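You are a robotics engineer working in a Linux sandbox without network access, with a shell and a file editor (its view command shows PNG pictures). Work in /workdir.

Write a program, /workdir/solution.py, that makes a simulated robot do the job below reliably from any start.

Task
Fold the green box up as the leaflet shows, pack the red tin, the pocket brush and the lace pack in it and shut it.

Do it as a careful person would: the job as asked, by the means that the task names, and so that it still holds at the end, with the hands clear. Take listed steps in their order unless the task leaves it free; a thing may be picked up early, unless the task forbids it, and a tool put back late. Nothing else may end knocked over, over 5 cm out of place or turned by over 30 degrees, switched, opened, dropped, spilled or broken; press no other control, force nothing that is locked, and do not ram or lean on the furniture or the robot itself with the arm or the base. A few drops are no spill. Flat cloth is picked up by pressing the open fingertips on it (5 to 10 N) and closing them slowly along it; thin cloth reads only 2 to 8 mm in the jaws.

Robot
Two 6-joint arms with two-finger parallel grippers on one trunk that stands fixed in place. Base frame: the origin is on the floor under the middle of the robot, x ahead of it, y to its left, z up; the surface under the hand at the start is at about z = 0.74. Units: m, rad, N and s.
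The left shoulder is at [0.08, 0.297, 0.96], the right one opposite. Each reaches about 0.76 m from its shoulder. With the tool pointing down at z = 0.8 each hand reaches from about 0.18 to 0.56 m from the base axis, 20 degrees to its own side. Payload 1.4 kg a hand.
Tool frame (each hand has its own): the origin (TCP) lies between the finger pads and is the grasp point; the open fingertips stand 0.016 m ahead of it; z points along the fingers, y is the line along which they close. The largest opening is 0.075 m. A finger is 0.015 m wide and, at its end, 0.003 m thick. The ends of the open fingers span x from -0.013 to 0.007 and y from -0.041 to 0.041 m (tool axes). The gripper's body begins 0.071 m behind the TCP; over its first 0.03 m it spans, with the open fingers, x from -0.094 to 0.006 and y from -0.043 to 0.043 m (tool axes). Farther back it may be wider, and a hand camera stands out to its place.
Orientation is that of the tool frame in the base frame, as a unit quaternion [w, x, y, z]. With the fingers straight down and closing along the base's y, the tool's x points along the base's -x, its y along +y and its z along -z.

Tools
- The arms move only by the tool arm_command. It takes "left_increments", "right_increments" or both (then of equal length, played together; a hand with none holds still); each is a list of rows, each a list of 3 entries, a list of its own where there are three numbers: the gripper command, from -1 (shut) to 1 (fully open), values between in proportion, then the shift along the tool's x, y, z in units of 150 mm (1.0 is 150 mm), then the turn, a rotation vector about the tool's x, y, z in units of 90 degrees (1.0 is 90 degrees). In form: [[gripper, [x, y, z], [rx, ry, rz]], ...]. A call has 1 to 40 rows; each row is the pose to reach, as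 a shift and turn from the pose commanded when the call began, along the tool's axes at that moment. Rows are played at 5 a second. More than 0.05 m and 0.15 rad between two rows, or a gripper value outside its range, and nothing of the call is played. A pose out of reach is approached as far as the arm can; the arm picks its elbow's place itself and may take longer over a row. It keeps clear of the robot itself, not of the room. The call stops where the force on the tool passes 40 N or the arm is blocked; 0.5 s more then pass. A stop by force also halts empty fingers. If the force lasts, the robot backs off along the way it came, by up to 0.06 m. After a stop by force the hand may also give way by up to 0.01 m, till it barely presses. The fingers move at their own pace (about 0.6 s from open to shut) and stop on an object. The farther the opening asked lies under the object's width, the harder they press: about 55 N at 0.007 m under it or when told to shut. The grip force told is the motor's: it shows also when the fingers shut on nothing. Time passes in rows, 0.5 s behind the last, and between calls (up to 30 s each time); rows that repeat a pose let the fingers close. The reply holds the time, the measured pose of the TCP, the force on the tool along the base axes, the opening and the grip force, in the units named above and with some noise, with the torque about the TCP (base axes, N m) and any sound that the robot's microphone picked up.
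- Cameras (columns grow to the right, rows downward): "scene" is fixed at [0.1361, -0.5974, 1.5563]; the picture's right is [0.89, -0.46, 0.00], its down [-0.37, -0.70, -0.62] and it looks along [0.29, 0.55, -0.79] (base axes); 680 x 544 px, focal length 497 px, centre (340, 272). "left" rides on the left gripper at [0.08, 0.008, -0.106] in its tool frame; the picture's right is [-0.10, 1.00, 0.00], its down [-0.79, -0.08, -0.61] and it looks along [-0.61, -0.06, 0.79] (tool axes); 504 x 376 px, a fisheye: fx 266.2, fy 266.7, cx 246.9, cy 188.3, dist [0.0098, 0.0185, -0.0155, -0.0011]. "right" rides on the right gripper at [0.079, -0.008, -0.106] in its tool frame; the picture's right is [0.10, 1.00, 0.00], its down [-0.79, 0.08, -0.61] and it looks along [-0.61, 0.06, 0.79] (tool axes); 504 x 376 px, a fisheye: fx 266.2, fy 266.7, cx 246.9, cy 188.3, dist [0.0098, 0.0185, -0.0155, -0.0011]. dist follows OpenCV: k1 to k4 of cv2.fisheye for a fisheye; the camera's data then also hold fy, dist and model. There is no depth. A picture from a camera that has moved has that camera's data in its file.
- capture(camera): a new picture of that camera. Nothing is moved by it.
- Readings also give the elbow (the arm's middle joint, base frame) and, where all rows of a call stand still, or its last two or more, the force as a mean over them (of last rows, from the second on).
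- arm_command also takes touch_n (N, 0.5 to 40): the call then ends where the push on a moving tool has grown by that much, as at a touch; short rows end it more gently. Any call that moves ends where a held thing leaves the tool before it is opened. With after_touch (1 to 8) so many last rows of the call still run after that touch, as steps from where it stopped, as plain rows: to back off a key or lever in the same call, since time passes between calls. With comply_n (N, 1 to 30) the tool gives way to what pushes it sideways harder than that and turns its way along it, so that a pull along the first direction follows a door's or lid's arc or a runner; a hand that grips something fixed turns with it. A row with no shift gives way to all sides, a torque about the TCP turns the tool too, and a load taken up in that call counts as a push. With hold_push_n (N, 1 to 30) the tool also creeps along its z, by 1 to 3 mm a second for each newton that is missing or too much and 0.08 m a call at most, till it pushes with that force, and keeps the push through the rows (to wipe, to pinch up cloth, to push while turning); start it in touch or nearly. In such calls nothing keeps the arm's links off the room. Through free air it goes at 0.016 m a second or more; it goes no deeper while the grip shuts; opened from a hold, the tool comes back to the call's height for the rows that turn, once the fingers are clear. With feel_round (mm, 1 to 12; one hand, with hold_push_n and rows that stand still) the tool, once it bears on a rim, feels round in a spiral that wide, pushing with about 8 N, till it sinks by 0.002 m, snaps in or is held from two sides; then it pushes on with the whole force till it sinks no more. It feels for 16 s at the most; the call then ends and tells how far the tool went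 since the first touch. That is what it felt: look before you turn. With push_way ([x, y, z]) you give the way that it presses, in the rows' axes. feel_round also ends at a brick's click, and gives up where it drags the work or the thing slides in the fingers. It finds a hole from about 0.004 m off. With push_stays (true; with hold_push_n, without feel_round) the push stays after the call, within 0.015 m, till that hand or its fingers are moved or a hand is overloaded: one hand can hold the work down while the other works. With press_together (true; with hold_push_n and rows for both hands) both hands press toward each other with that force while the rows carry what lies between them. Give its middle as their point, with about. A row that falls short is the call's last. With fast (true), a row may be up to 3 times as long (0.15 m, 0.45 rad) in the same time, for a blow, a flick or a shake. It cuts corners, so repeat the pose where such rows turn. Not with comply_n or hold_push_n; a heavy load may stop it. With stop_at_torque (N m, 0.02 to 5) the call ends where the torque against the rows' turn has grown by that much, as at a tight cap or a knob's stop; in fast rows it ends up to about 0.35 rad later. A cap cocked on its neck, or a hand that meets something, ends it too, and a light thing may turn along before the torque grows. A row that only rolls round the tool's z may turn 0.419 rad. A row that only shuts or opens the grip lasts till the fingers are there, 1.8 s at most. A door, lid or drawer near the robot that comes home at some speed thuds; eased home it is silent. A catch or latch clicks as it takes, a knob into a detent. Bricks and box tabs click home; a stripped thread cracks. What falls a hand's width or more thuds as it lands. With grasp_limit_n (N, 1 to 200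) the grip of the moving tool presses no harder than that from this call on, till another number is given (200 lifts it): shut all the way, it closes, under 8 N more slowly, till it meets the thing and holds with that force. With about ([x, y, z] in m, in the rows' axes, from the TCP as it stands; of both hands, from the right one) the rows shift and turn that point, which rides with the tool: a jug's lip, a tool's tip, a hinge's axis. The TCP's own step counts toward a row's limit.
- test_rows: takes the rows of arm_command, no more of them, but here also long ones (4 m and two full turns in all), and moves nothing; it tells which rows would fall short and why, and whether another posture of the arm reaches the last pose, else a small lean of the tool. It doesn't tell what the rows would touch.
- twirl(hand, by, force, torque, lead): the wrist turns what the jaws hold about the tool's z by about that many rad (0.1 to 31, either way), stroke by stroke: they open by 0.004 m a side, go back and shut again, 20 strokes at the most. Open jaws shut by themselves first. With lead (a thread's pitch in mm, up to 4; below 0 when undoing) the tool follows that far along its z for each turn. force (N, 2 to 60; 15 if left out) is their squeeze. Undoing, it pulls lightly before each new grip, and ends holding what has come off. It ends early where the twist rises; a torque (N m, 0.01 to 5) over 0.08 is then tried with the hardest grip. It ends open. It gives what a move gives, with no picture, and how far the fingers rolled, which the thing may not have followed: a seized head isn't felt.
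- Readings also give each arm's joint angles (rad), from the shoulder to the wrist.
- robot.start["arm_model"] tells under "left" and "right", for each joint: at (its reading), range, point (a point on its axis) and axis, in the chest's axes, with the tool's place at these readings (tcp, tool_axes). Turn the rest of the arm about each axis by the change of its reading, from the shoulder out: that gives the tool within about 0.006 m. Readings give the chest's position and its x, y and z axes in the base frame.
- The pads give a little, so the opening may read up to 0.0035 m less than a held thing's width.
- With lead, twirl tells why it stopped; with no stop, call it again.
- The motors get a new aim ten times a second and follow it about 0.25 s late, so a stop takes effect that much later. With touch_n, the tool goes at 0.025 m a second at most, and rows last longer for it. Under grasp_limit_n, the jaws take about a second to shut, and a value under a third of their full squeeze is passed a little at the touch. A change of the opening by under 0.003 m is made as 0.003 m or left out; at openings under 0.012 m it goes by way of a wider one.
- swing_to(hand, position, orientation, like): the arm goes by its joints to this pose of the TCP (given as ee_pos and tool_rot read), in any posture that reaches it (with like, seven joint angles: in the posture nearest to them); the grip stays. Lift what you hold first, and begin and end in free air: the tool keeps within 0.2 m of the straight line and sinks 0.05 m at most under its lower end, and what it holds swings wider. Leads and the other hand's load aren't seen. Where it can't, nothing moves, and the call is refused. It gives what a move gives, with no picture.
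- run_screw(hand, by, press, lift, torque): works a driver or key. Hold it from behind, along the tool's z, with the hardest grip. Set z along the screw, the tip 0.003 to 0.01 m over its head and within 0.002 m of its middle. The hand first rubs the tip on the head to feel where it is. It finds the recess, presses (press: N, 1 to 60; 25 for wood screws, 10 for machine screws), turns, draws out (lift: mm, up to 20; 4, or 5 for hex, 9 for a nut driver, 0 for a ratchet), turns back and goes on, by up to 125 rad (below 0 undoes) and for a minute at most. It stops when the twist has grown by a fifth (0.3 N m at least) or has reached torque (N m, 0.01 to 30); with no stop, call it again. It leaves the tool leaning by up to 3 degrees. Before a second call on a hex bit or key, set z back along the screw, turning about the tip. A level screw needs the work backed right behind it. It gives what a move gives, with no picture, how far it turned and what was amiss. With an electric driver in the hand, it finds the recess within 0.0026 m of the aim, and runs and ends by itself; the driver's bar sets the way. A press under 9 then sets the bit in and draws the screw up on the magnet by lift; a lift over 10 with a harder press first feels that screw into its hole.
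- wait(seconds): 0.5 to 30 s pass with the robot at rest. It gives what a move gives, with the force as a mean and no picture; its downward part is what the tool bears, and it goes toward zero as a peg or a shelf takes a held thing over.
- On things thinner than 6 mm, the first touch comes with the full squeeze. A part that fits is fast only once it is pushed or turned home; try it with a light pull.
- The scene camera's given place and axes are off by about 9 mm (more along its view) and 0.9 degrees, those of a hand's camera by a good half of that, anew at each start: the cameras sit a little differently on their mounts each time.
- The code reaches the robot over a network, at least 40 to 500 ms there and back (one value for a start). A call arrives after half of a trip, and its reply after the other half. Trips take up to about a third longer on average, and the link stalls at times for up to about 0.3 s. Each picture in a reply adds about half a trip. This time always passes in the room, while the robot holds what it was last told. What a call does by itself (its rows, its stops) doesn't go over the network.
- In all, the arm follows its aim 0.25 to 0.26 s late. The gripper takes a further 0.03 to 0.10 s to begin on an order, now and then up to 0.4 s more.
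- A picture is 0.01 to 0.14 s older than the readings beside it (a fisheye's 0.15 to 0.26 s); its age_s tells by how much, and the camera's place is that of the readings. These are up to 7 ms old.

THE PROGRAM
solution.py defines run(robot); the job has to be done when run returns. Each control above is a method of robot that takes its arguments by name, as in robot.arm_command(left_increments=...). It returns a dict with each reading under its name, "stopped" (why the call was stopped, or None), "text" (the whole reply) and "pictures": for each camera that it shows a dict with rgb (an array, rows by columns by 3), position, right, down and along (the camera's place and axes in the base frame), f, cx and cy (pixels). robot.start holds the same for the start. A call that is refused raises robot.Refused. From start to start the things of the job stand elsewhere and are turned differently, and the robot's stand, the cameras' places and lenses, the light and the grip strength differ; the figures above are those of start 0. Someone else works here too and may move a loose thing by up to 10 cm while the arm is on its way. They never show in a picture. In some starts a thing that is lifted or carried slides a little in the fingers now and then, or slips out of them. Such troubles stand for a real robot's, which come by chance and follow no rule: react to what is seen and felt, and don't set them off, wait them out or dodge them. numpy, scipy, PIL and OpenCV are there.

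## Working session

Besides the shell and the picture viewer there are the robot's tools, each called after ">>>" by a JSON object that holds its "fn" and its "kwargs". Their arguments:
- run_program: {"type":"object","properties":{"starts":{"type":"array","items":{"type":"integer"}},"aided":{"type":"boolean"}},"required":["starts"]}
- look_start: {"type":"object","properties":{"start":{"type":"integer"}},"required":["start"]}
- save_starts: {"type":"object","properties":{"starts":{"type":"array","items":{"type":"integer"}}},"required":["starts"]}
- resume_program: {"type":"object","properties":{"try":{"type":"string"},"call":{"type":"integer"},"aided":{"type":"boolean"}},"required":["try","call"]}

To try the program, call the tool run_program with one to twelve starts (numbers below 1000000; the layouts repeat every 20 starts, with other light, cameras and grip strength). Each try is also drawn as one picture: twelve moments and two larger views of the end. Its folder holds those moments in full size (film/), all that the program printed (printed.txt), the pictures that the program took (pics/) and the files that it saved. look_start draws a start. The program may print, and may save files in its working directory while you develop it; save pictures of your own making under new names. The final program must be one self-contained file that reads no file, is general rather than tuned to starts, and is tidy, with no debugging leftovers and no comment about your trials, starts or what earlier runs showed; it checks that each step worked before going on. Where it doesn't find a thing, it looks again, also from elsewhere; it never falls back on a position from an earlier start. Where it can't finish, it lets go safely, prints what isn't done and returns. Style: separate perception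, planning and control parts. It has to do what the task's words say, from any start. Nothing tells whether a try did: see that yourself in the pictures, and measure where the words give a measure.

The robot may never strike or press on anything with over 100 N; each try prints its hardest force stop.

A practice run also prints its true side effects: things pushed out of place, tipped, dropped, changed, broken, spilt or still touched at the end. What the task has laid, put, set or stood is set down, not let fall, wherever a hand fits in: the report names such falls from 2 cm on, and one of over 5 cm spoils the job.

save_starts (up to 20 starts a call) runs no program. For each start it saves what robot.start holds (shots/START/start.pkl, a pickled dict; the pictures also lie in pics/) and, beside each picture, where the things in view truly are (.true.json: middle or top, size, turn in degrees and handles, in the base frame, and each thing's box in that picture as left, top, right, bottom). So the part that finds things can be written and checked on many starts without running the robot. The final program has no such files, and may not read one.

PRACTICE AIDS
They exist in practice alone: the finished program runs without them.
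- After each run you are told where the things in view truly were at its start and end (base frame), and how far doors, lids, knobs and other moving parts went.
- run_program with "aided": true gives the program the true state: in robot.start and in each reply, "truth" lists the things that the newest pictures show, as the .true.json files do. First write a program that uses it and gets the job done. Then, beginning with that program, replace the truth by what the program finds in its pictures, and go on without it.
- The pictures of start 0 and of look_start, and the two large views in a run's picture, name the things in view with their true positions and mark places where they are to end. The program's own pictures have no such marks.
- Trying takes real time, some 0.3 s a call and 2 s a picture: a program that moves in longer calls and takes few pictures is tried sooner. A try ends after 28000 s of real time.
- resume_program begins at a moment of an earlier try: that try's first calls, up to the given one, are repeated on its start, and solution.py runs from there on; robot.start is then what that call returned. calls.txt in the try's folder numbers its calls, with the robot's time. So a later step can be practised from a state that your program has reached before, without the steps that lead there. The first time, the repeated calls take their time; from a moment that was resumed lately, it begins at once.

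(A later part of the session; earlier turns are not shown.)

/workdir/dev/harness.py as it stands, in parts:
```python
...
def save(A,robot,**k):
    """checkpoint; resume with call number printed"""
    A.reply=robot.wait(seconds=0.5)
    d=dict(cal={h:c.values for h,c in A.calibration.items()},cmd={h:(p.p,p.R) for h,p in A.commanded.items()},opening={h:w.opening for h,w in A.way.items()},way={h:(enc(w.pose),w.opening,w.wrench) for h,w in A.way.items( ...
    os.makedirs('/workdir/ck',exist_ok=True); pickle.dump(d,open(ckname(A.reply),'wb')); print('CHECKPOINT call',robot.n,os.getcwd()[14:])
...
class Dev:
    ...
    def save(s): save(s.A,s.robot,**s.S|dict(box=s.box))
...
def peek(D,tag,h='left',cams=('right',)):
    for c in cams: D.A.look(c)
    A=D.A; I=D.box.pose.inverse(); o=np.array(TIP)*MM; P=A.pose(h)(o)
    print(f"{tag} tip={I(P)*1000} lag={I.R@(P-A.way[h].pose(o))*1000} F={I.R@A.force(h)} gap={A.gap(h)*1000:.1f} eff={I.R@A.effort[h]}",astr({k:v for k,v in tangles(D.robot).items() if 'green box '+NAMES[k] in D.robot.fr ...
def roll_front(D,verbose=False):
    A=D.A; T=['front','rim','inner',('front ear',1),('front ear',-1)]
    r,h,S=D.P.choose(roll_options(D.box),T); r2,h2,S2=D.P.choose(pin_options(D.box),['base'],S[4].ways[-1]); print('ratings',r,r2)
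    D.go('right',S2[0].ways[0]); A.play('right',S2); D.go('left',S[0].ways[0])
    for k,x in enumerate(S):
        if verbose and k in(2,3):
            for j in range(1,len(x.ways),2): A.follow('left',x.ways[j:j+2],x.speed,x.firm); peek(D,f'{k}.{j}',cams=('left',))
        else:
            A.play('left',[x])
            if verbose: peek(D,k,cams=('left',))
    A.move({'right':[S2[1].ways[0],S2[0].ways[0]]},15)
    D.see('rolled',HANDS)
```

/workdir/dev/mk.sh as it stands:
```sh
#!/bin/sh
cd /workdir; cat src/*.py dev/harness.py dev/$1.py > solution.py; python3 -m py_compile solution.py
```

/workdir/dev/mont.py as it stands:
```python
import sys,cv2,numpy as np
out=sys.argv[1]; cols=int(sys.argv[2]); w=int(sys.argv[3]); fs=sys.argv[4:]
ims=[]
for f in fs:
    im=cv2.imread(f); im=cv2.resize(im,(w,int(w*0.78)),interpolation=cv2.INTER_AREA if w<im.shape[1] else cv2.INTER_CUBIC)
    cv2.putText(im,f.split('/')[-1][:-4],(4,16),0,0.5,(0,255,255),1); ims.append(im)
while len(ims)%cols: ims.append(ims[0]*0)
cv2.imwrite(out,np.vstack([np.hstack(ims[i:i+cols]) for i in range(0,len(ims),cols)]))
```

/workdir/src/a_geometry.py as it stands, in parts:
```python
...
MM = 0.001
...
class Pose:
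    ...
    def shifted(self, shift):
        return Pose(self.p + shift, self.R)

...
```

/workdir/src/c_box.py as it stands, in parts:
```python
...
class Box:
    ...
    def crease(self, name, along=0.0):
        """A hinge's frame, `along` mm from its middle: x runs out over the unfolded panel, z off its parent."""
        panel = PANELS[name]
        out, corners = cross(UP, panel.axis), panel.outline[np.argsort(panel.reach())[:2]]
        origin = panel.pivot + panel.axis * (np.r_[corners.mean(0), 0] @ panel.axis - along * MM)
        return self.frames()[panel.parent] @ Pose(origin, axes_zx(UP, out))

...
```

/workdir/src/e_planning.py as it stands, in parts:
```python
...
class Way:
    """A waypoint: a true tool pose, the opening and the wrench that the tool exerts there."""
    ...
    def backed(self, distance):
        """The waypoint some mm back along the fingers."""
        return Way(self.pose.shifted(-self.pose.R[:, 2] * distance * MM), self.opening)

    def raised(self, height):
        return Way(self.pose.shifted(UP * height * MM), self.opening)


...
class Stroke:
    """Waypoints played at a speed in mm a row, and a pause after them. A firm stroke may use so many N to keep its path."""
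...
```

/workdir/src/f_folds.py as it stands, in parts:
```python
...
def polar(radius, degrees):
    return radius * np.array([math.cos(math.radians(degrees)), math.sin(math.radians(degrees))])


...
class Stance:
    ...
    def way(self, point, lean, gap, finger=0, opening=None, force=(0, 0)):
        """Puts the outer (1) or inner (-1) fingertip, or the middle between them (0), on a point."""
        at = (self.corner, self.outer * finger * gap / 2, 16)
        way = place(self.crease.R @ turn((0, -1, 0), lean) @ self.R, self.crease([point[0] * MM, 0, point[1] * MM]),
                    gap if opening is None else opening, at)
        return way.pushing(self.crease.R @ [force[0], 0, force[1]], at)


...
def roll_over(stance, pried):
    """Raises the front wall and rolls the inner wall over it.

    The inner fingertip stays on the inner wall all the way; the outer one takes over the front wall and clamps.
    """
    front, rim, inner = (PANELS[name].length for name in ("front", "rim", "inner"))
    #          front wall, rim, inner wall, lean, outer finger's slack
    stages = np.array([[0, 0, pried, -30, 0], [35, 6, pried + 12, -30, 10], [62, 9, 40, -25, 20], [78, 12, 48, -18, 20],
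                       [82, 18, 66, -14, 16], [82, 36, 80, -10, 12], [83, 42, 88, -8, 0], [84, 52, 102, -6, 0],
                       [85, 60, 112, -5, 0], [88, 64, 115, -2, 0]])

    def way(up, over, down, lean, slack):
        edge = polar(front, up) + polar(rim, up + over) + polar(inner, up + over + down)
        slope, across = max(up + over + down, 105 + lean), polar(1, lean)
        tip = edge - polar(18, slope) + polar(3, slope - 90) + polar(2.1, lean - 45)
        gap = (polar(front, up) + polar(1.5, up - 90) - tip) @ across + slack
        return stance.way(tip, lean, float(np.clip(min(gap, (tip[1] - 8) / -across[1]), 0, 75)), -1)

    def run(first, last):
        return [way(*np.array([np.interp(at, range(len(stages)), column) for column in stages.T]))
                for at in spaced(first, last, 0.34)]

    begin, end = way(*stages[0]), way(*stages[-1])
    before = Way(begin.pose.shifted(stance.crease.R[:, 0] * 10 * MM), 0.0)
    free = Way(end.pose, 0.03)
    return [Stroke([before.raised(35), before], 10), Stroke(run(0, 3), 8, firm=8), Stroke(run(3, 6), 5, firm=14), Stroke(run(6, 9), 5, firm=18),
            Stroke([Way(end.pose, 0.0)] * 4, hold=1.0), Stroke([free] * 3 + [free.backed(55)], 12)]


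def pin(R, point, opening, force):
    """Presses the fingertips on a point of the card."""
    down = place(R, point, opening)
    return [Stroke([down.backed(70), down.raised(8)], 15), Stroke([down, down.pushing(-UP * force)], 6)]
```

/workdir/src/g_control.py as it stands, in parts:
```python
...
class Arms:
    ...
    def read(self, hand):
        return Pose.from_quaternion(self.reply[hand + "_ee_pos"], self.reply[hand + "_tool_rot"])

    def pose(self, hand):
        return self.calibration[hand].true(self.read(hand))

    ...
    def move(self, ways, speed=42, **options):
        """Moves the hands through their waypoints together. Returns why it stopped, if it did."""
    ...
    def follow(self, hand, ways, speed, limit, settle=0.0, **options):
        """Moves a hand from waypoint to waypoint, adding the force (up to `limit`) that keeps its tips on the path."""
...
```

>>> {"fn": "resume_program", "kwargs": {"try": "028_start14", "call": 169, "aided": true}}

```text
start 14: the program ran to its end; ended at 616 s after 139 calls; force stops 0; side effects: wj box inner is still touched; picture: runs/029_start14/film.png
truly, at the start (base frame, m): green box middle [0.362, -0.159, 0.741], turned 175.0 degrees; red tin middle [0.261, 0.217, 0.757], turned -117.0 degrees; green box inside top [0.362, -0.161, 0.743], turned 175.0 degrees; pocket brush middle [0.337, 0.178, 0.758], turned -117.0 degrees; lace pack middle [0.408, 0.142, 0.756], turned -117.0 degrees; goods board middle [0.328, 0.183, 0.744], turned -117.0 degrees; green box right side middle [0.242, -0.148, 0.741], turned to -0.0 degrees (shut 90.0, open 0.0); green box right front ear middle [0.252, -0.041, 0.741], turned to -0.0 degrees (shut 90.0, open 0.0); green box front wall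 middle [0.373, -0.049, 0.741], turned to -0.0 degrees (shut 90.0, open 0.0); green box right back ear middle [0.232, -0.255, 0.741], turned to 0.0 degrees (shut 90.0, open 0.0); green box back wall middle [0.352, -0.269, 0.741], turned to -0.0 degrees (shut 90.0, open 0.0); green box wall top middle [0.376, -0.017, 0.741], turned to -0.0 degrees (shut 90.0, open 0.0); green box inner wall middle [0.379, 0.015, 0.741], turned to -0.0 degrees (shut 90.0, open 0.0); green box left side middle [0.482, -0.171, 0.741], turned to 0.0 degrees (shut 90.0, open 0.0); green box left front ear middle [0.492, -0.063, 0.741], turned to -0.0 degrees (shut 90.0, open 0.0); green box left back ear middle [0.472, -0.278, 0.741], turned to 0.0 degrees (shut 90.0, open 0.0)
truly, at the end (base frame, m): green box middle [0.315, -0.192, 0.741], turned 152.0 degrees; red tin middle [0.261, 0.217, 0.757], turned -117.0 degrees; green box inside top [0.314, -0.193, 0.743], turned 152.0 degrees; pocket brush middle [0.337, 0.178, 0.758], turned -117.0 degrees; lace pack middle [0.408, 0.142, 0.756], turned -117.0 degrees; green box inner wall middle [0.349, -0.127, 0.804], turned to 44.4 degrees (shut 90.0, open 0.0); green box wall top middle [0.364, -0.101, 0.797], turned to 61.8 degrees (shut 90.0, open 0.0); green box front wall middle [0.359, -0.109, 0.768], turned to 65.6 degrees (shut 90.0, open 0.0); green box right front ear middle [0.297, -0.092, 0.771], turned to 88.1 degrees (shut 90.0, open 0.0); green box left front ear middle [0.408, -0.152, 0.771], turned to 87.4 degrees (shut 90.0, open 0.0); green box left back ear middle [0.331, -0.294, 0.771], turned to 81.7 degrees (shut 90.0, open 0.0); green box right back ear middle [0.221, -0.233, 0.771], turned to 84.7 degrees (shut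 90.0, open 0.0); green box left side middle [0.396, -0.236, 0.771], turned to 88.2 degrees (shut 90.0, open 0.0); green box back wall middle [0.262, -0.289, 0.741], turned to -0.0 degrees (shut 90.0, open 0.0); green box right side middle [0.234, -0.148, 0.771], turned to 89.7 degrees (shut 90.0, open 0.0); green box lid middle [0.212, -0.382, 0.741], turned to 0.0 degrees (shut 90.0, open 0.0)
truly, parts that move: green box right side turns from 90 (shut) to 0 (open) degrees: -0 at the start, -0 to 149 on the way, 89.7 at the end; green box right front ear turns from 90 (shut) to 0 (open) degrees: -0 at the start, -31.3 to 143.9 on the way, 88.1 at the end; green box front wall turns from 90 (shut) to 0 (open) degrees: -0 at the start, -0.6 to 90.5 on the way, 65.6 at the end; green box right back ear turns from 90 (shut) to 0 (open) degrees: 0 at the start, -31.8 to 144.4 on the way, 84.7 at the end; green box back wall turns from 90 (shut) to 0 (open) degrees: -0 at the start, -0.3 to 0.6 on the way, -0 at the end; green box wall top turns from 90 (shut) to 0 (open) degrees: -0 at the start, -0.5 to 97.1 on the way, 61.8 at the end; green box inner wall turns from 90 (shut) to 0 (open) degrees: -0 at the start, -0 to 72.8 on the way, 44.4 at the end; green box left side turns from 90 (shut) to 0 (open) degrees: 0 at the start, 0 to 146.7 on the way, 88.2 at the end
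e+85 s-88 fe-85 be-85] moved [0.5 0.4] 0.0 fit 181/314
pry right rating 1.00; pry t=546 [in16 s+86 fe+85 be+85 s-88 fe-85 be-85] moved [0.4 9.8] 0.1 fit 172/305
CHECKPOINT call 252 029_start14
ratings 1.0 0.5771797067621263
0 tip=[ -11.5 -208.6    2.5] lag=[-2.5  2.6  2.4] F=[-0.1 -0.   0.5] gap=0.0 eff=[0. 0. 0.] in16 s+86 fe+85 be+85 s-88 fe-85 be-85
1 tip=[ -5.  -97.1  83.4] lag=[ 4.  -1.1 -2.9] F=[ 1.4 -2.4  0.7] gap=55.2 eff=[-0.2  0.7 -1.7] fr90 ri7 in25 s+85 fe+90 be+85 s-86 fe-90 be-85
2.1 tip=[ -6.  -90.   78.8] lag=[ 3.1 -3.9  0.8] F=[ 2.9 -4.8  3.2] gap=57.9 eff=[-1.6  1.9 -3.2] fr90 ri15 in36 s+85 fe+91 be+85 s-86 fe-90 be-85
2.3 tip=[-10.  -76.4  71.1] lag=[-0.9  2.8  4.2] F=[ 3.1 -3.6  2. ] gap=54.8 eff=[-2.5  2.3 -4.6] fr90 ri36 in39 s+85 fe+92 be+85 s-86 fe-91 be-85
2.5 tip=[-12.3 -69.8  59.7] lag=[-3.2  6.5  5.7] F=[ 4.5 -3.2  4.4] gap=51.7 eff=[-2.6  1.6 -5.6] fr90 ri56 in39 s+86 fe+94 be+85 s-86 fe-93 be-85
2.7 tip=[-12.2 -65.9  51.3] lag=[-3.1  6.4  2.4] F=[ 2.3 -1.2  4.5] gap=41.4 eff=[-2.   0.3 -5.6] fr90 ri70 in40 s+87 fe+95 be+85 s-87 fe-94 be-85
2.9 tip=[-12.  -66.   49.5] lag=[-2.9  4.5  3. ] F=[ 6.2 -4.7  5.6] gap=35.8 eff=[-1.8 -0.1 -5.7] fr90 ri76 in41 s+88 fe+94 be+85 s-88 fe-93 be-85
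3.1 tip=[-12.4 -71.3  40.5] lag=[-3.4  1.1  2.6] F=[0.1 1.1 5.7] gap=28.3 eff=[-1.6 -0.2 -6.5] fr89 ri96 in41 s+90 fe+90 be+85 s-90 fe-90 be-85
3.3 tip=[-12.  -73.4  35.8] lag=[-3.   1.9  3.7] F=[ 2.1 -1.   6. ] gap=21.1 eff=[-1.4 -0.3 -7.4] fr89 ri97 in57 s+90 fe+90 be+85 s-90 fe-90 be-85
  ! 290 arm_command stopped in row 2 (left hand): the held thing left the tool; the commanded pose is now the measured one
3.5 tip=[-13.  -74.4  34.4] lag=[-3.9  3.9  5.7] F=[1.6 0.4 8.3] gap=16.9 eff=[-1.3 -0.6 -8.7] fr89 ri94 in68 s+90 fe+90 be+85 s-90 fe-90 be-85
3.7 tip=[-12.3 -74.1  33.2] lag=[-3.3  4.6  5.5] F=[ 1.2 -0.3 12.4] gap=16.8 eff=[ -1.5  -1.1 -10.3] fr89 ri93 in69 s+90 fe+90 be+85 s-90 fe-90 be-85
3.9 tip=[-11.8 -74.1  32.9] lag=[-2.7  4.9  5.6] F=[ 0.5 -0.2 13.5] gap=16.6 eff=[ -1.7  -1.4 -11.1] fr89 ri93 in69 s+90 fe+90 be+85 s-90 fe-90 be-85
4 tip=[-14.1 -71.1  38. ] lag=[-5.1  7.9 10.8] F=[ 1.5 -2.   2.9] gap=16.2 eff=[0. 0. 0.] fr89 ri90 in73 s+90 fe+90 be+85 s-90 fe-90 be-85
5 tip=[ 13.3 -86.3  71.3] lag=[-0.8 -5.5 -5.8] F=[-0.2  0.6 -0.4] gap=29.8 eff=[0. 0. 0.] fr66 ri62 in44 s+90 fe+88 be+85 s-88 fe-88 be-82
rolled t=614 [fr66 ri62 in44 s+90 fe+88 be+85 s-88 fe-87 be-82] moved [17.6 -3. ] 2.3 fit 229/390
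CHECKPOINT call 308 029_start14
```

```bash
cd /workdir; head -16 runs/029_start14/printed.txt | cut -c1-200; python3 dev/mont.py v/m.png 3 600 $(ls runs/029_start14/pics/*left.png | tail -8 | sed -n '1p;3p;6p')
```

```text
ear 0.54 pin 1.00 ear t=350 [s+89 fe+-16 be+85 s-88 fe--11 be--11] moved [0.3 0.8] -0.2 fit 348/449
ear 1.00 pin 1.00 ear t=395 [s+89 fe+-16 be+85 s-87 fe--11 be-85] moved [0.3 0.3] -0.2 fit 289/360
ear 1.00 pin -inf ear t=421 [s+87 fe+85 be+85 s-87 fe--11 be-85] moved [-1.2  2.9] -2.1 fit 347/467
relocate 0.33 -0.18500000000000003 150
drag right rating 1.00; drag t=436 [s+86 fe+85 be+85 s-87 fe--11 be-85] moved [58.4 49.3] -14.9 fit 193/396
   drag error [ 3.9 -4.4 -0.  -0.  -0.   0.4]
ear 0.92 pin 1.00 ear t=478 [s+86 fe+85 be+85 s-88 fe-39 be-85] moved [-0.9 -0.7] 0.0 fit 196/367
ear 1.00 pin 1.00 ear t=521 [s+86 fe+85 be+85 s-88 fe-85 be-85] moved [0.5 0.4] 0.0 fit 181/314
pry right rating 1.00; pry t=546 [in16 s+86 fe+85 be+85 s-88 fe-85 be-85] moved [0.4 9.8] 0.1 fit 172/305
CHECKPOINT call 252 029_start14
ratings 1.0 0.5771797067621263
0 tip=[ -11.5 -208.6    2.5] lag=[-2.5  2.6  2.4] F=[-0.1 -0.   0.5] gap=0.0 eff=[0. 0. 0.] in16 s+86 fe+85 be+85 s-88 fe-85 be-85
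1 tip=[ -5.  -97.1  83.4] lag=[ 4.  -1.1 -2.9] F=[ 1.4 -2.4  0.7] gap=55.2 eff=[-0.2  0.7 -1.7] fr90 ri7 in25 s+85 fe+90 be+85 s-86 fe-90 be-85
2.1 tip=[ -6.  -90.   78.8] lag=[ 3.1 -3.9  0.8] F=[ 2.9 -4.8  3.2] gap=57.9 eff=[-1.6  1.9 -3.2] fr90 ri15 in36 s+85 fe+91 be+85 s-86 fe-90 be-85
2.3 tip=[-10.  -76.4  71.1] lag=[-0.9  2.8  4.2] F=[ 3.1 -3.6  2. ] gap=54.8 eff=[-2.5  2.3 -4.6] fr90 ri36 in39 s+85 fe+92 be+85 s-86 fe-91 be-85
2.5 tip=[-12.3 -69.8  59.7] lag=[-3.2  6.5  5.7] F=[ 4.5 -3.2  4.4] gap=51.7 eff=[-2.6  1.6 -5.6] fr90 ri56 in39 s+86 fe+94 be+85 s-86 fe-93 be-85
```

View /workdir/v/m.png

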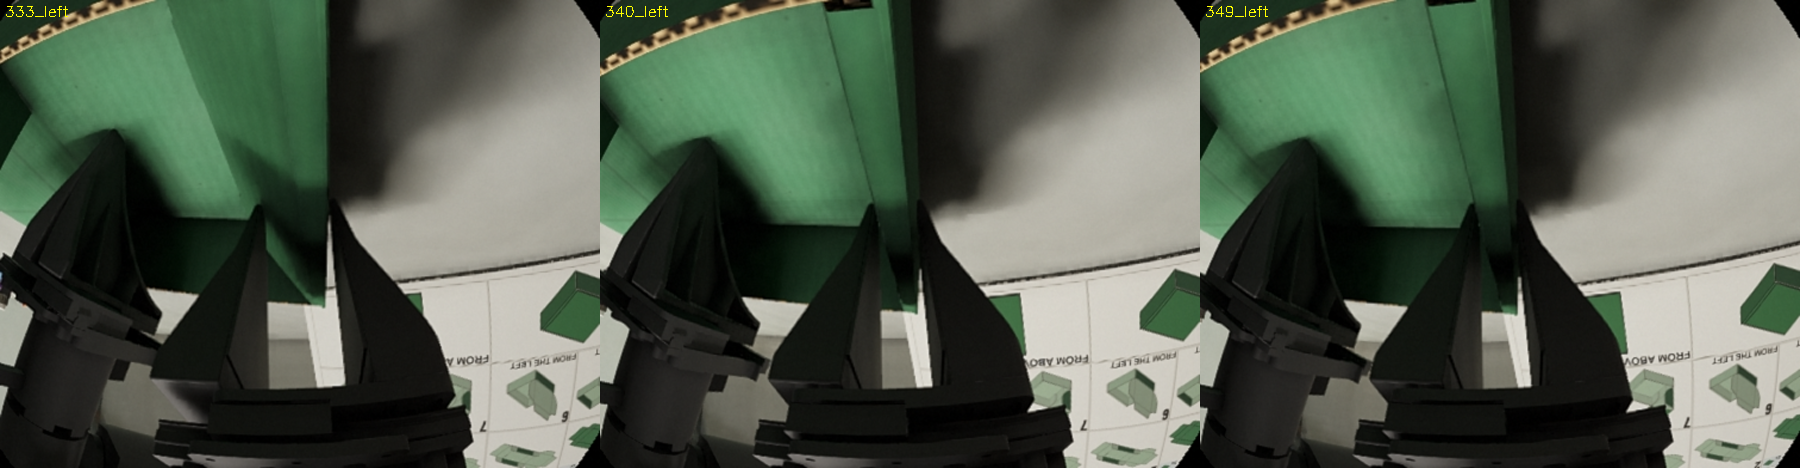

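```bash
cd /workdir
python3 - <<'E'
s=open('src/f_folds.py').read()
s=s.replace("""[82, 18, 66, -14, 16], [82, 36, 80, -10, 12], [83, 42, 88, -8, 0], [84, 52, 102, -6, 0],
                       [85, 60, 112, -5, 0], [88, 64, 115, -2, 0]])""","""[82, 30, 52, -12, 16], [83, 55, 58, -8, 12], [85, 68, 60, -4, 0], [87, 78, 66, 0, 0]])""")
i=s.index("    begin, end = way(*stages[0])"); j=s.index("def pin(")
s=s[:i]+'''    def pinch(gap):
        return stance.way((1.5, 33), 0, gap, 1, gap if gap > 10 else 0)

    begin, free = way(*stages[0]), stance.way((-3.4, 33), 0, 30)
    before = Way(begin.pose.shifted(stance.crease.R[:, 0] * 10 * MM), 0.0)
    return [Stroke([before.raised(35), before], 10), Stroke(run(0, 3), 8, firm=8), Stroke(run(3, 7), 5, firm=12),
            Stroke([pinch(gap) for gap in (27, 23, 19, 15, 12, 9.8, 9.8, 9.8)], 5, hold=1.0),
            Stroke([free] * 3 + [free.backed(55)], 12)]


'''+s[j:]
open('src/f_folds.py','w').write(s)
s=open('dev/harness.py').read()
s=s.replace("if verbose and k in(2,3):\n            for j in range(1,len(x.ways),2): A.follow('left',x.ways[j:j+2],x.speed,x.firm); peek(D,f'{k}.{j}',cams=('left',))","if verbose and k==3:\n            for j in range(0,len(x.ways),2): A.move({'left':x.ways[j:j+2]},x.speed); peek(D,f'{k}.{j}',cams=('left',))")
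s=s.replace("['base'],S[4].ways[-1])","['base'],S[3].ways[-1])")
open('dev/harness.py','w').write(s)
E
cat > dev/x1.py <<'E'
def run(robot):
    D=Dev(robot); A=D.A
    roll_front(D,True); D.save()
E
sh dev/mk.sh x1
```

```text
(no output)
```

>>> {"fn": "resume_program", "kwargs": {"try": "029_start14", "call": 252, "aided": true}}

```text
start 14: the program ran to its end; ended at 606 s after 46 calls; force stops 0; side effects: none; picture: runs/030_start14/film.png
truly, at the start (base frame, m): green box middle [0.362, -0.159, 0.741], turned 175.0 degrees; red tin middle [0.261, 0.217, 0.757], turned -117.0 degrees; green box inside top [0.362, -0.161, 0.743], turned 175.0 degrees; pocket brush middle [0.337, 0.178, 0.758], turned -117.0 degrees; lace pack middle [0.408, 0.142, 0.756], turned -117.0 degrees; goods board middle [0.328, 0.183, 0.744], turned -117.0 degrees; green box right side middle [0.242, -0.148, 0.741], turned to -0.0 degrees (shut 90.0, open 0.0); green box right front ear middle [0.252, -0.041, 0.741], turned to -0.0 degrees (shut 90.0, open 0.0); green box front wall middle [0.373, -0.049, 0.741], turned to -0.0 degrees (shut 90.0, open 0.0); green box right back ear middle [0.232, -0.255, 0.741], turned to 0.0 degrees (shut 90.0, open 0.0); green box back wall middle [0.352, -0.269, 0.741], turned to -0.0 degrees (shut 90.0, open 0.0); green box wall top middle [0.376, -0.017, 0.741], turned to -0.0 degrees (shut 90.0, open 0.0); green box inner wall middle [0.379, 0.015, 0.741], turned to -0.0 degrees (shut 90.0, open 0.0); green box left side middle [0.482, -0.171, 0.741], turned to 0.0 degrees (shut 90.0, open 0.0); green box left front ear middle [0.492, -0.063, 0.741], turned to -0.0 degrees (shut 90.0, open 0.0); green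 box left back ear middle [0.472, -0.278, 0.741], turned to 0.0 degrees (shut 90.0, open 0.0)
truly, at the end (base frame, m): green box middle [0.328, -0.204, 0.742], turned 149.0 degrees; red tin middle [0.261, 0.217, 0.757], turned -117.0 degrees; green box inside top [0.327, -0.205, 0.743], turned 149.0 degrees; pocket brush middle [0.337, 0.178, 0.758], turned -117.0 degrees; lace pack middle [0.408, 0.142, 0.756], turned -117.0 degrees; green box inner wall middle [0.375, -0.125, 0.809], turned to 45.8 degrees (shut 90.0, open 0.0); green box wall top middle [0.388, -0.104, 0.791], turned to 50.4 degrees (shut 90.0, open 0.0); green box right front ear middle [0.315, -0.104, 0.771], turned to 87.1 degrees (shut 90.0, open 0.0); green box front wall middle [0.379, -0.118, 0.764], turned to 51.8 degrees (shut 90.0, open 0.0); green box right back ear middle [0.233, -0.242, 0.771], turned to 84.9 degrees (shut 90.0, open 0.0); green box left back ear middle [0.341, -0.306, 0.771], turned to 84.7 degrees (shut 90.0, open 0.0); green box back wall middle [0.272, -0.299, 0.742], turned to 0.0 degrees (shut 90.0, open 0.0); green box left front ear middle [0.423, -0.167, 0.771], turned to 85.9 degrees (shut 90.0, open 0.0); green box right side middle [0.249, -0.157, 0.771], turned to 89.6 degrees (shut 90.0, open 0.0); green box left side middle [0.408, -0.251, 0.771], turned to 88.2 degrees (shut 90.0, open 0.0); green box lid middle [0.218, -0.39, 0.742], turned to -0.0 degrees (shut 90.0, open 0.0)
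truly, parts that move: green box right side turns from 90 (shut) to 0 (open) degrees: -0 at the start, -0 to 90.1 on the way, 89.6 at the end; green box right front ear turns from 90 (shut) to 0 (open) degrees: -0 at the start, -15.6 to 143.9 on the way, 87.1 at the end; green box front wall turns from 90 (shut) to 0 (open) degrees: -0 at the start, -0.6 to 90.6 on the way, 51.8 at the end; green box right back ear turns from 90 (shut) to 0 (open) degrees: 0 at the start, -15.9 to 144.4 on the way, 84.9 at the end; green box back wall turns from 90 (shut) to 0 (open) degrees: -0 at the start, -0.3 to -0 on the way, 0 at the end; green box wall top turns from 90 (shut) to 0 (open) degrees: -0 at the start, -0.5 to 95.6 on the way, 50.4 at the end; green box inner wall turns from 90 (shut) to 0 (open) degrees: -0 at the start, -0 to 85 on the way, 45.8 at the end; green box left side turns from 90 (shut) to 0 (open) degrees: 0 at the start, 0 to 90 on the way, 88.2 at the end
nearest ck /workdir/ck/547.9_0.266_0.353_0.976_0.410_-0.060_0.790.pkl
solution.py:933: RuntimeWarning: divide by zero encountered in scalar divide
  return stance.way(tip, lean, float(np.clip(min(gap, (tip[1] - 8) / -across[1]), 0, 75)), -1)
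ratings 1.0 0.5771797067621263
0 tip=[ -11.5 -208.3    2.4] lag=[-2.4  2.9  2.3] F=[ 1.6 -0.1  2.2] gap=0.0 eff=[0. 0. 0.] in16 s+86 fe+85 be+85 s-88 fe-85 be-85
1 tip=[ -6.1 -97.5  82.6] lag=[ 2.9 -1.5 -3.7] F=[ 3.3 -2.3  0.6] gap=55.0 eff=[-0.1  0.8 -1.6] fr90 ri6 in25 s+85 fe+90 be+85 s-86 fe-90 be-85
2 tip=[-11.3 -71.5  37. ] lag=[ -2.3 -18.3   0.8] F=[ 3.8 -8.   8.2] gap=16.9 eff=[-0.2  1.1 -5.6] fr90 ri90 in71 s+90 fe+90 be+85 s-90 fe-90 be-85
3.0 tip=[-12.6 -70.8  38.9] lag=[-3.5  0.7  0.1] F=[-5.2  2.6 -0.6] gap=22.9 eff=[-0.2  1.1 -5.6] fr90 ri90 in63 s+90 fe+90 be+85 s-89 fe-90 be-85
3.2 tip=[-12.2 -73.3  38.3] lag=[-3.1  2.2 -0.4] F=[-1.1 -1.7  0.4] gap=17.4 eff=[-0.2  1.1 -5.6] fr90 ri89 in73 s+90 fe+90 be+85 s-90 fe-90 be-85
3.4 tip=[-12.3 -74.7  38.8] lag=[-3.2  3.4  0. ] F=[-1.6 -0.4  3.4] gap=15.0 eff=[-0.2  1.1 -5.6] fr90 ri82 in84 s+90 fe+90 be+85 s-89 fe-90 be-85
3.6 tip=[-12.3 -74.7  38.7] lag=[-3.2  3.4 -0.1] F=[-0.9 -1.4  3.3] gap=14.9 eff=[-0.2  1.1 -5.6] fr90 ri81 in85 s+90 fe+90 be+85 s-89 fe-90 be-85
4 tip=[ 12.5 -74.6  87.4] lag=[-1.7  3.5 -1.2] F=[-3.2  0.2  0.2] gap=29.7 eff=[0. 0. 0.] fr52 ri50 in46 s+90 fe+87 be+85 s-88 fe-86 be-85
rolled t=604 [fr52 ri50 in46 s+90 fe+87 be+85 s-88 fe-86 be-85] moved [-1.6 -0.1] -0.3 fit 256/542
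CHECKPOINT call 298 030_start14
```

```bash
cd /workdir; python3 - <<'E'
s=open('src/f_folds.py').read()
i=s.index("    #          front wall, rim"); j=s.index("    def run(first, last)")
s=s[:i]+'''    #          front wall, rim, inner wall, fingertip from the edge, lean, outer finger's slack
    stages = np.array([[0, 0, pried, 18, -30, 0], [35, 4, pried + 5, 18, -30, 10], [65, 6, pried + 8, 20, -25, 20],
                       [88, 8, pried + 12, 23, -18, 20], [90, 20, 45, 26, -12, 16], [90, 42, 52, 28, -8, 12],
                       [90, 55, 62, 28, -4, 0], [90, 66, 70, 28, 0, 0]])

    def way(up, over, down, inset, lean, slack):
        edge = polar(front, up) + polar(rim, up + over) + polar(inner, up + over + down)
        slope, across = max(up + over + down, 105 + lean), polar(1, lean)
        tip = edge - polar(inset, slope) + polar(3, slope - 90) + polar(2.1, lean - 45)
        gap = (polar(front, up) + polar(1.5, up - 90) - tip) @ across + slack
        return stance.way(tip, lean, float(np.clip(min(gap, (tip[1] - 8) / max(-across[1], 0.01)), 0, 75)), -1)

'''+s[j:]
s=s.replace("stance.way((1.5, 33), 0, gap, 1,","stance.way((1.5, 41), 0, gap, 1,").replace("stance.way((-3.4, 33), 0, 30)","stance.way((-3.4, 41), 0, 30)").replace("(27, 23, 19, 15, 12, 9.8, 9.8, 9.8)","(24, 20, 16, 12, 9.8, 9.8, 9.8, 9.8)")
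open('src/f_folds.py','w').write(s)
E
sh dev/mk.sh x1
```

```text
(no output)
```

>>> {"fn": "resume_program", "kwargs": {"try": "029_start14", "call": 252, "aided": true}}

```text
start 14: the program ran to its end; ended at 608 s after 47 calls; force stops 0; side effects: none; picture: runs/031_start14/film.png
truly, at the start (base frame, m): green box middle [0.362, -0.159, 0.741], turned 175.0 degrees; red tin middle [0.261, 0.217, 0.757], turned -117.0 degrees; green box inside top [0.362, -0.161, 0.743], turned 175.0 degrees; pocket brush middle [0.337, 0.178, 0.758], turned -117.0 degrees; lace pack middle [0.408, 0.142, 0.756], turned -117.0 degrees; goods board middle [0.328, 0.183, 0.744], turned -117.0 degrees; green box right side middle [0.242, -0.148, 0.741], turned to -0.0 degrees (shut 90.0, open 0.0); green box right front ear middle [0.252, -0.041, 0.741], turned to -0.0 degrees (shut 90.0, open 0.0); green box front wall middle [0.373, -0.049, 0.741], turned to -0.0 degrees (shut 90.0, open 0.0); green box right back ear middle [0.232, -0.255, 0.741], turned to 0.0 degrees (shut 90.0, open 0.0); green box back wall middle [0.352, -0.269, 0.741], turned to -0.0 degrees (shut 90.0, open 0.0); green box wall top middle [0.376, -0.017, 0.741], turned to -0.0 degrees (shut 90.0, open 0.0); green box inner wall middle [0.379, 0.015, 0.741], turned to -0.0 degrees (shut 90.0, open 0.0); green box left side middle [0.482, -0.171, 0.741], turned to 0.0 degrees (shut 90.0, open 0.0); green box left front ear middle [0.492, -0.063, 0.741], turned to -0.0 degrees (shut 90.0, open 0.0); green box left back ear middle [0.472, -0.278, 0.741], turned to 0.0 degrees (shut 90.0, open 0.0)
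truly, at the end (base frame, m): green box middle [0.318, -0.202, 0.742], turned 151.0 degrees; red tin middle [0.261, 0.217, 0.757], turned -117.0 degrees; green box inside top [0.317, -0.203, 0.743], turned 151.0 degrees; pocket brush middle [0.337, 0.178, 0.758], turned -117.0 degrees; lace pack middle [0.408, 0.142, 0.756], turned -117.0 degrees; green box inner wall middle [0.362, -0.121, 0.81], turned to 44.6 degrees (shut 90.0, open 0.0); green box wall top middle [0.374, -0.1, 0.791], turned to 49.0 degrees (shut 90.0, open 0.0); green box front wall middle [0.366, -0.115, 0.764], turned to 51.9 degrees (shut 90.0, open 0.0); green box right front ear middle [0.302, -0.101, 0.771], turned to 86.7 degrees (shut 90.0, open 0.0); green box left back ear middle [0.334, -0.303, 0.771], turned to 84.6 degrees (shut 90.0, open 0.0); green box left front ear middle [0.412, -0.162, 0.771], turned to 85.9 degrees (shut 90.0, open 0.0); green box right back ear middle [0.224, -0.242, 0.771], turned to 84.8 degrees (shut 90.0, open 0.0); green box left side middle [0.398, -0.247, 0.771], turned to 88.2 degrees (shut 90.0, open 0.0); green box back wall middle [0.264, -0.299, 0.741], turned to -0.0 degrees (shut 90.0, open 0.0); green box right side middle [0.237, -0.157, 0.771], turned to 89.2 degrees (shut 90.0, open 0.0); green box lid middle [0.213, -0.391, 0.741], turned to -0.0 degrees (shut 90.0, open 0.0)
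truly, parts that move: green box right side turns from 90 (shut) to 0 (open) degrees: -0 at the start, -0 to 89.2 on the way, 89.2 at the end; green box right front ear turns from 90 (shut) to 0 (open) degrees: -0 at the start, -0 to 94.2 on the way, 86.7 at the end; green box front wall turns from 90 (shut) to 0 (open) degrees: -0 at the start, -0 to 90.5 on the way, 51.9 at the end; green box right back ear turns from 90 (shut) to 0 (open) degrees: 0 at the start, 0 to 84.9 on the way, 84.8 at the end; green box back wall turns from 90 (shut) to 0 (open) degrees: -0 at the start, -0 to 1.3 on the way, -0 at the end; green box wall top turns from 90 (shut) to 0 (open) degrees: -0 at the start, -0.5 to 87.8 on the way, 49 at the end; green box inner wall turns from 90 (shut) to 0 (open) degrees: -0 at the start, -0 to 81.3 on the way, 44.6 at the end; green box left side turns from 90 (shut) to 0 (open) degrees: 0 at the start, 0 to 89.2 on the way, 88.2 at the end
nearest ck /workdir/ck/547.9_0.266_0.353_0.976_0.410_-0.060_0.790.pkl
ratings 1.0 0.5771797067621263
0 tip=[ -12.2 -208.2    3. ] lag=[-3.1  3.   2.8] F=[0.5 0.1 0.7] gap=0.0 eff=[0. 0. 0.] in16 s+86 fe+85 be+85 s-88 fe-85 be-85
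1 tip=[ -6.5 -91.   88.2] lag=[ 2.6  0.5 -2.2] F=[ 5.4 -3.5  0.7] gap=47.3 eff=[ 0.1  0.6 -1.3] fr90 ri7 in25 s+85 fe+90 be+85 s-86 fe-90 be-85
2 tip=[-13.3 -68.5  43. ] lag=[-4.2  0.6 -3.9] F=[-5.   2.5  5.2] gap=26.8 eff=[-2.4  0.9 -6.8] fr90 ri80 in62 s+88 fe+93 be+85 s-88 fe-93 be-85
  ! 284 arm_command stopped in row 8 (left hand): the held thing left the tool; the commanded pose is now the measured one
3.0 tip=[-11.2 -72.2  46.4] lag=[-2.2  0.8 -0.3] F=[ 6.9 -3.5  0.1] gap=19.8 eff=[-2.4  0.9 -6.8] fr89 ri86 in68 s+89 fe+90 be+85 s-89 fe-90 be-85
3.2 tip=[-12.7 -75.8  46.7] lag=[-3.6  1.2 -0. ] F=[ 2.4 -1.5  0.1] gap=14.5 eff=[-2.4  0.9 -6.8] fr89 ri88 in76 s+89 fe+90 be+85 s-89 fe-90 be-85
3.4 tip=[-12.2 -74.3  47.8] lag=[-3.1  3.8  1. ] F=[-4.   1.3  1.2] gap=13.7 eff=[-2.4  0.9 -6.8] fr89 ri85 in80 s+89 fe+90 be+85 s-89 fe-90 be-85
3.6 tip=[-12.3 -74.5  47.7] lag=[-3.2  3.6  0.9] F=[-1.6 -0.1  1.5] gap=13.5 eff=[-2.4  0.9 -6.8] fr89 ri85 in81 s+89 fe+90 be+85 s-89 fe-90 be-85
4 tip=[ 13.4 -77.7  93.8] lag=[-0.8  0.4 -2.8] F=[-4.2  2.8 -0.6] gap=30.4 eff=[0. 0. 0.] fr52 ri49 in45 s+89 fe+87 be+85 s-88 fe-86 be-85
rolled t=606 [fr52 ri49 in45 s+89 fe+87 be+85 s-88 fe-86 be-85] moved [8.  2.8] 1.1 fit 256/525
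CHECKPOINT call 299 031_start14
```

```bash
cd /workdir; ls; wc -l src/* dev/*.py
```

```text
__pycache__
ck
dev
pics
runs
shots
solution.py
src
start0
v
  114 src/a_geometry.py
  123 src/b_arm.py
  129 src/c_box.py
  257 src/d_vision.py
  176 src/e_planning.py
  154 src/f_folds.py
  137 src/g_control.py
   15 dev/a3.py
   30 dev/a4.py
   48 dev/a5.py
   40 dev/a6.py
   13 dev/a7.py
    6 dev/all.py
   26 dev/cam.py
   22 dev/e1.py
   29 dev/e2.py
   20 dev/e3.py
  203 dev/harness.py
   22 dev/lay.py
   72 dev/lib.py
   85 dev/model.py
    8 dev/mont.py
   15 dev/t1.py
   10 dev/t2.py
    3 dev/x1.py
 1757 total
```

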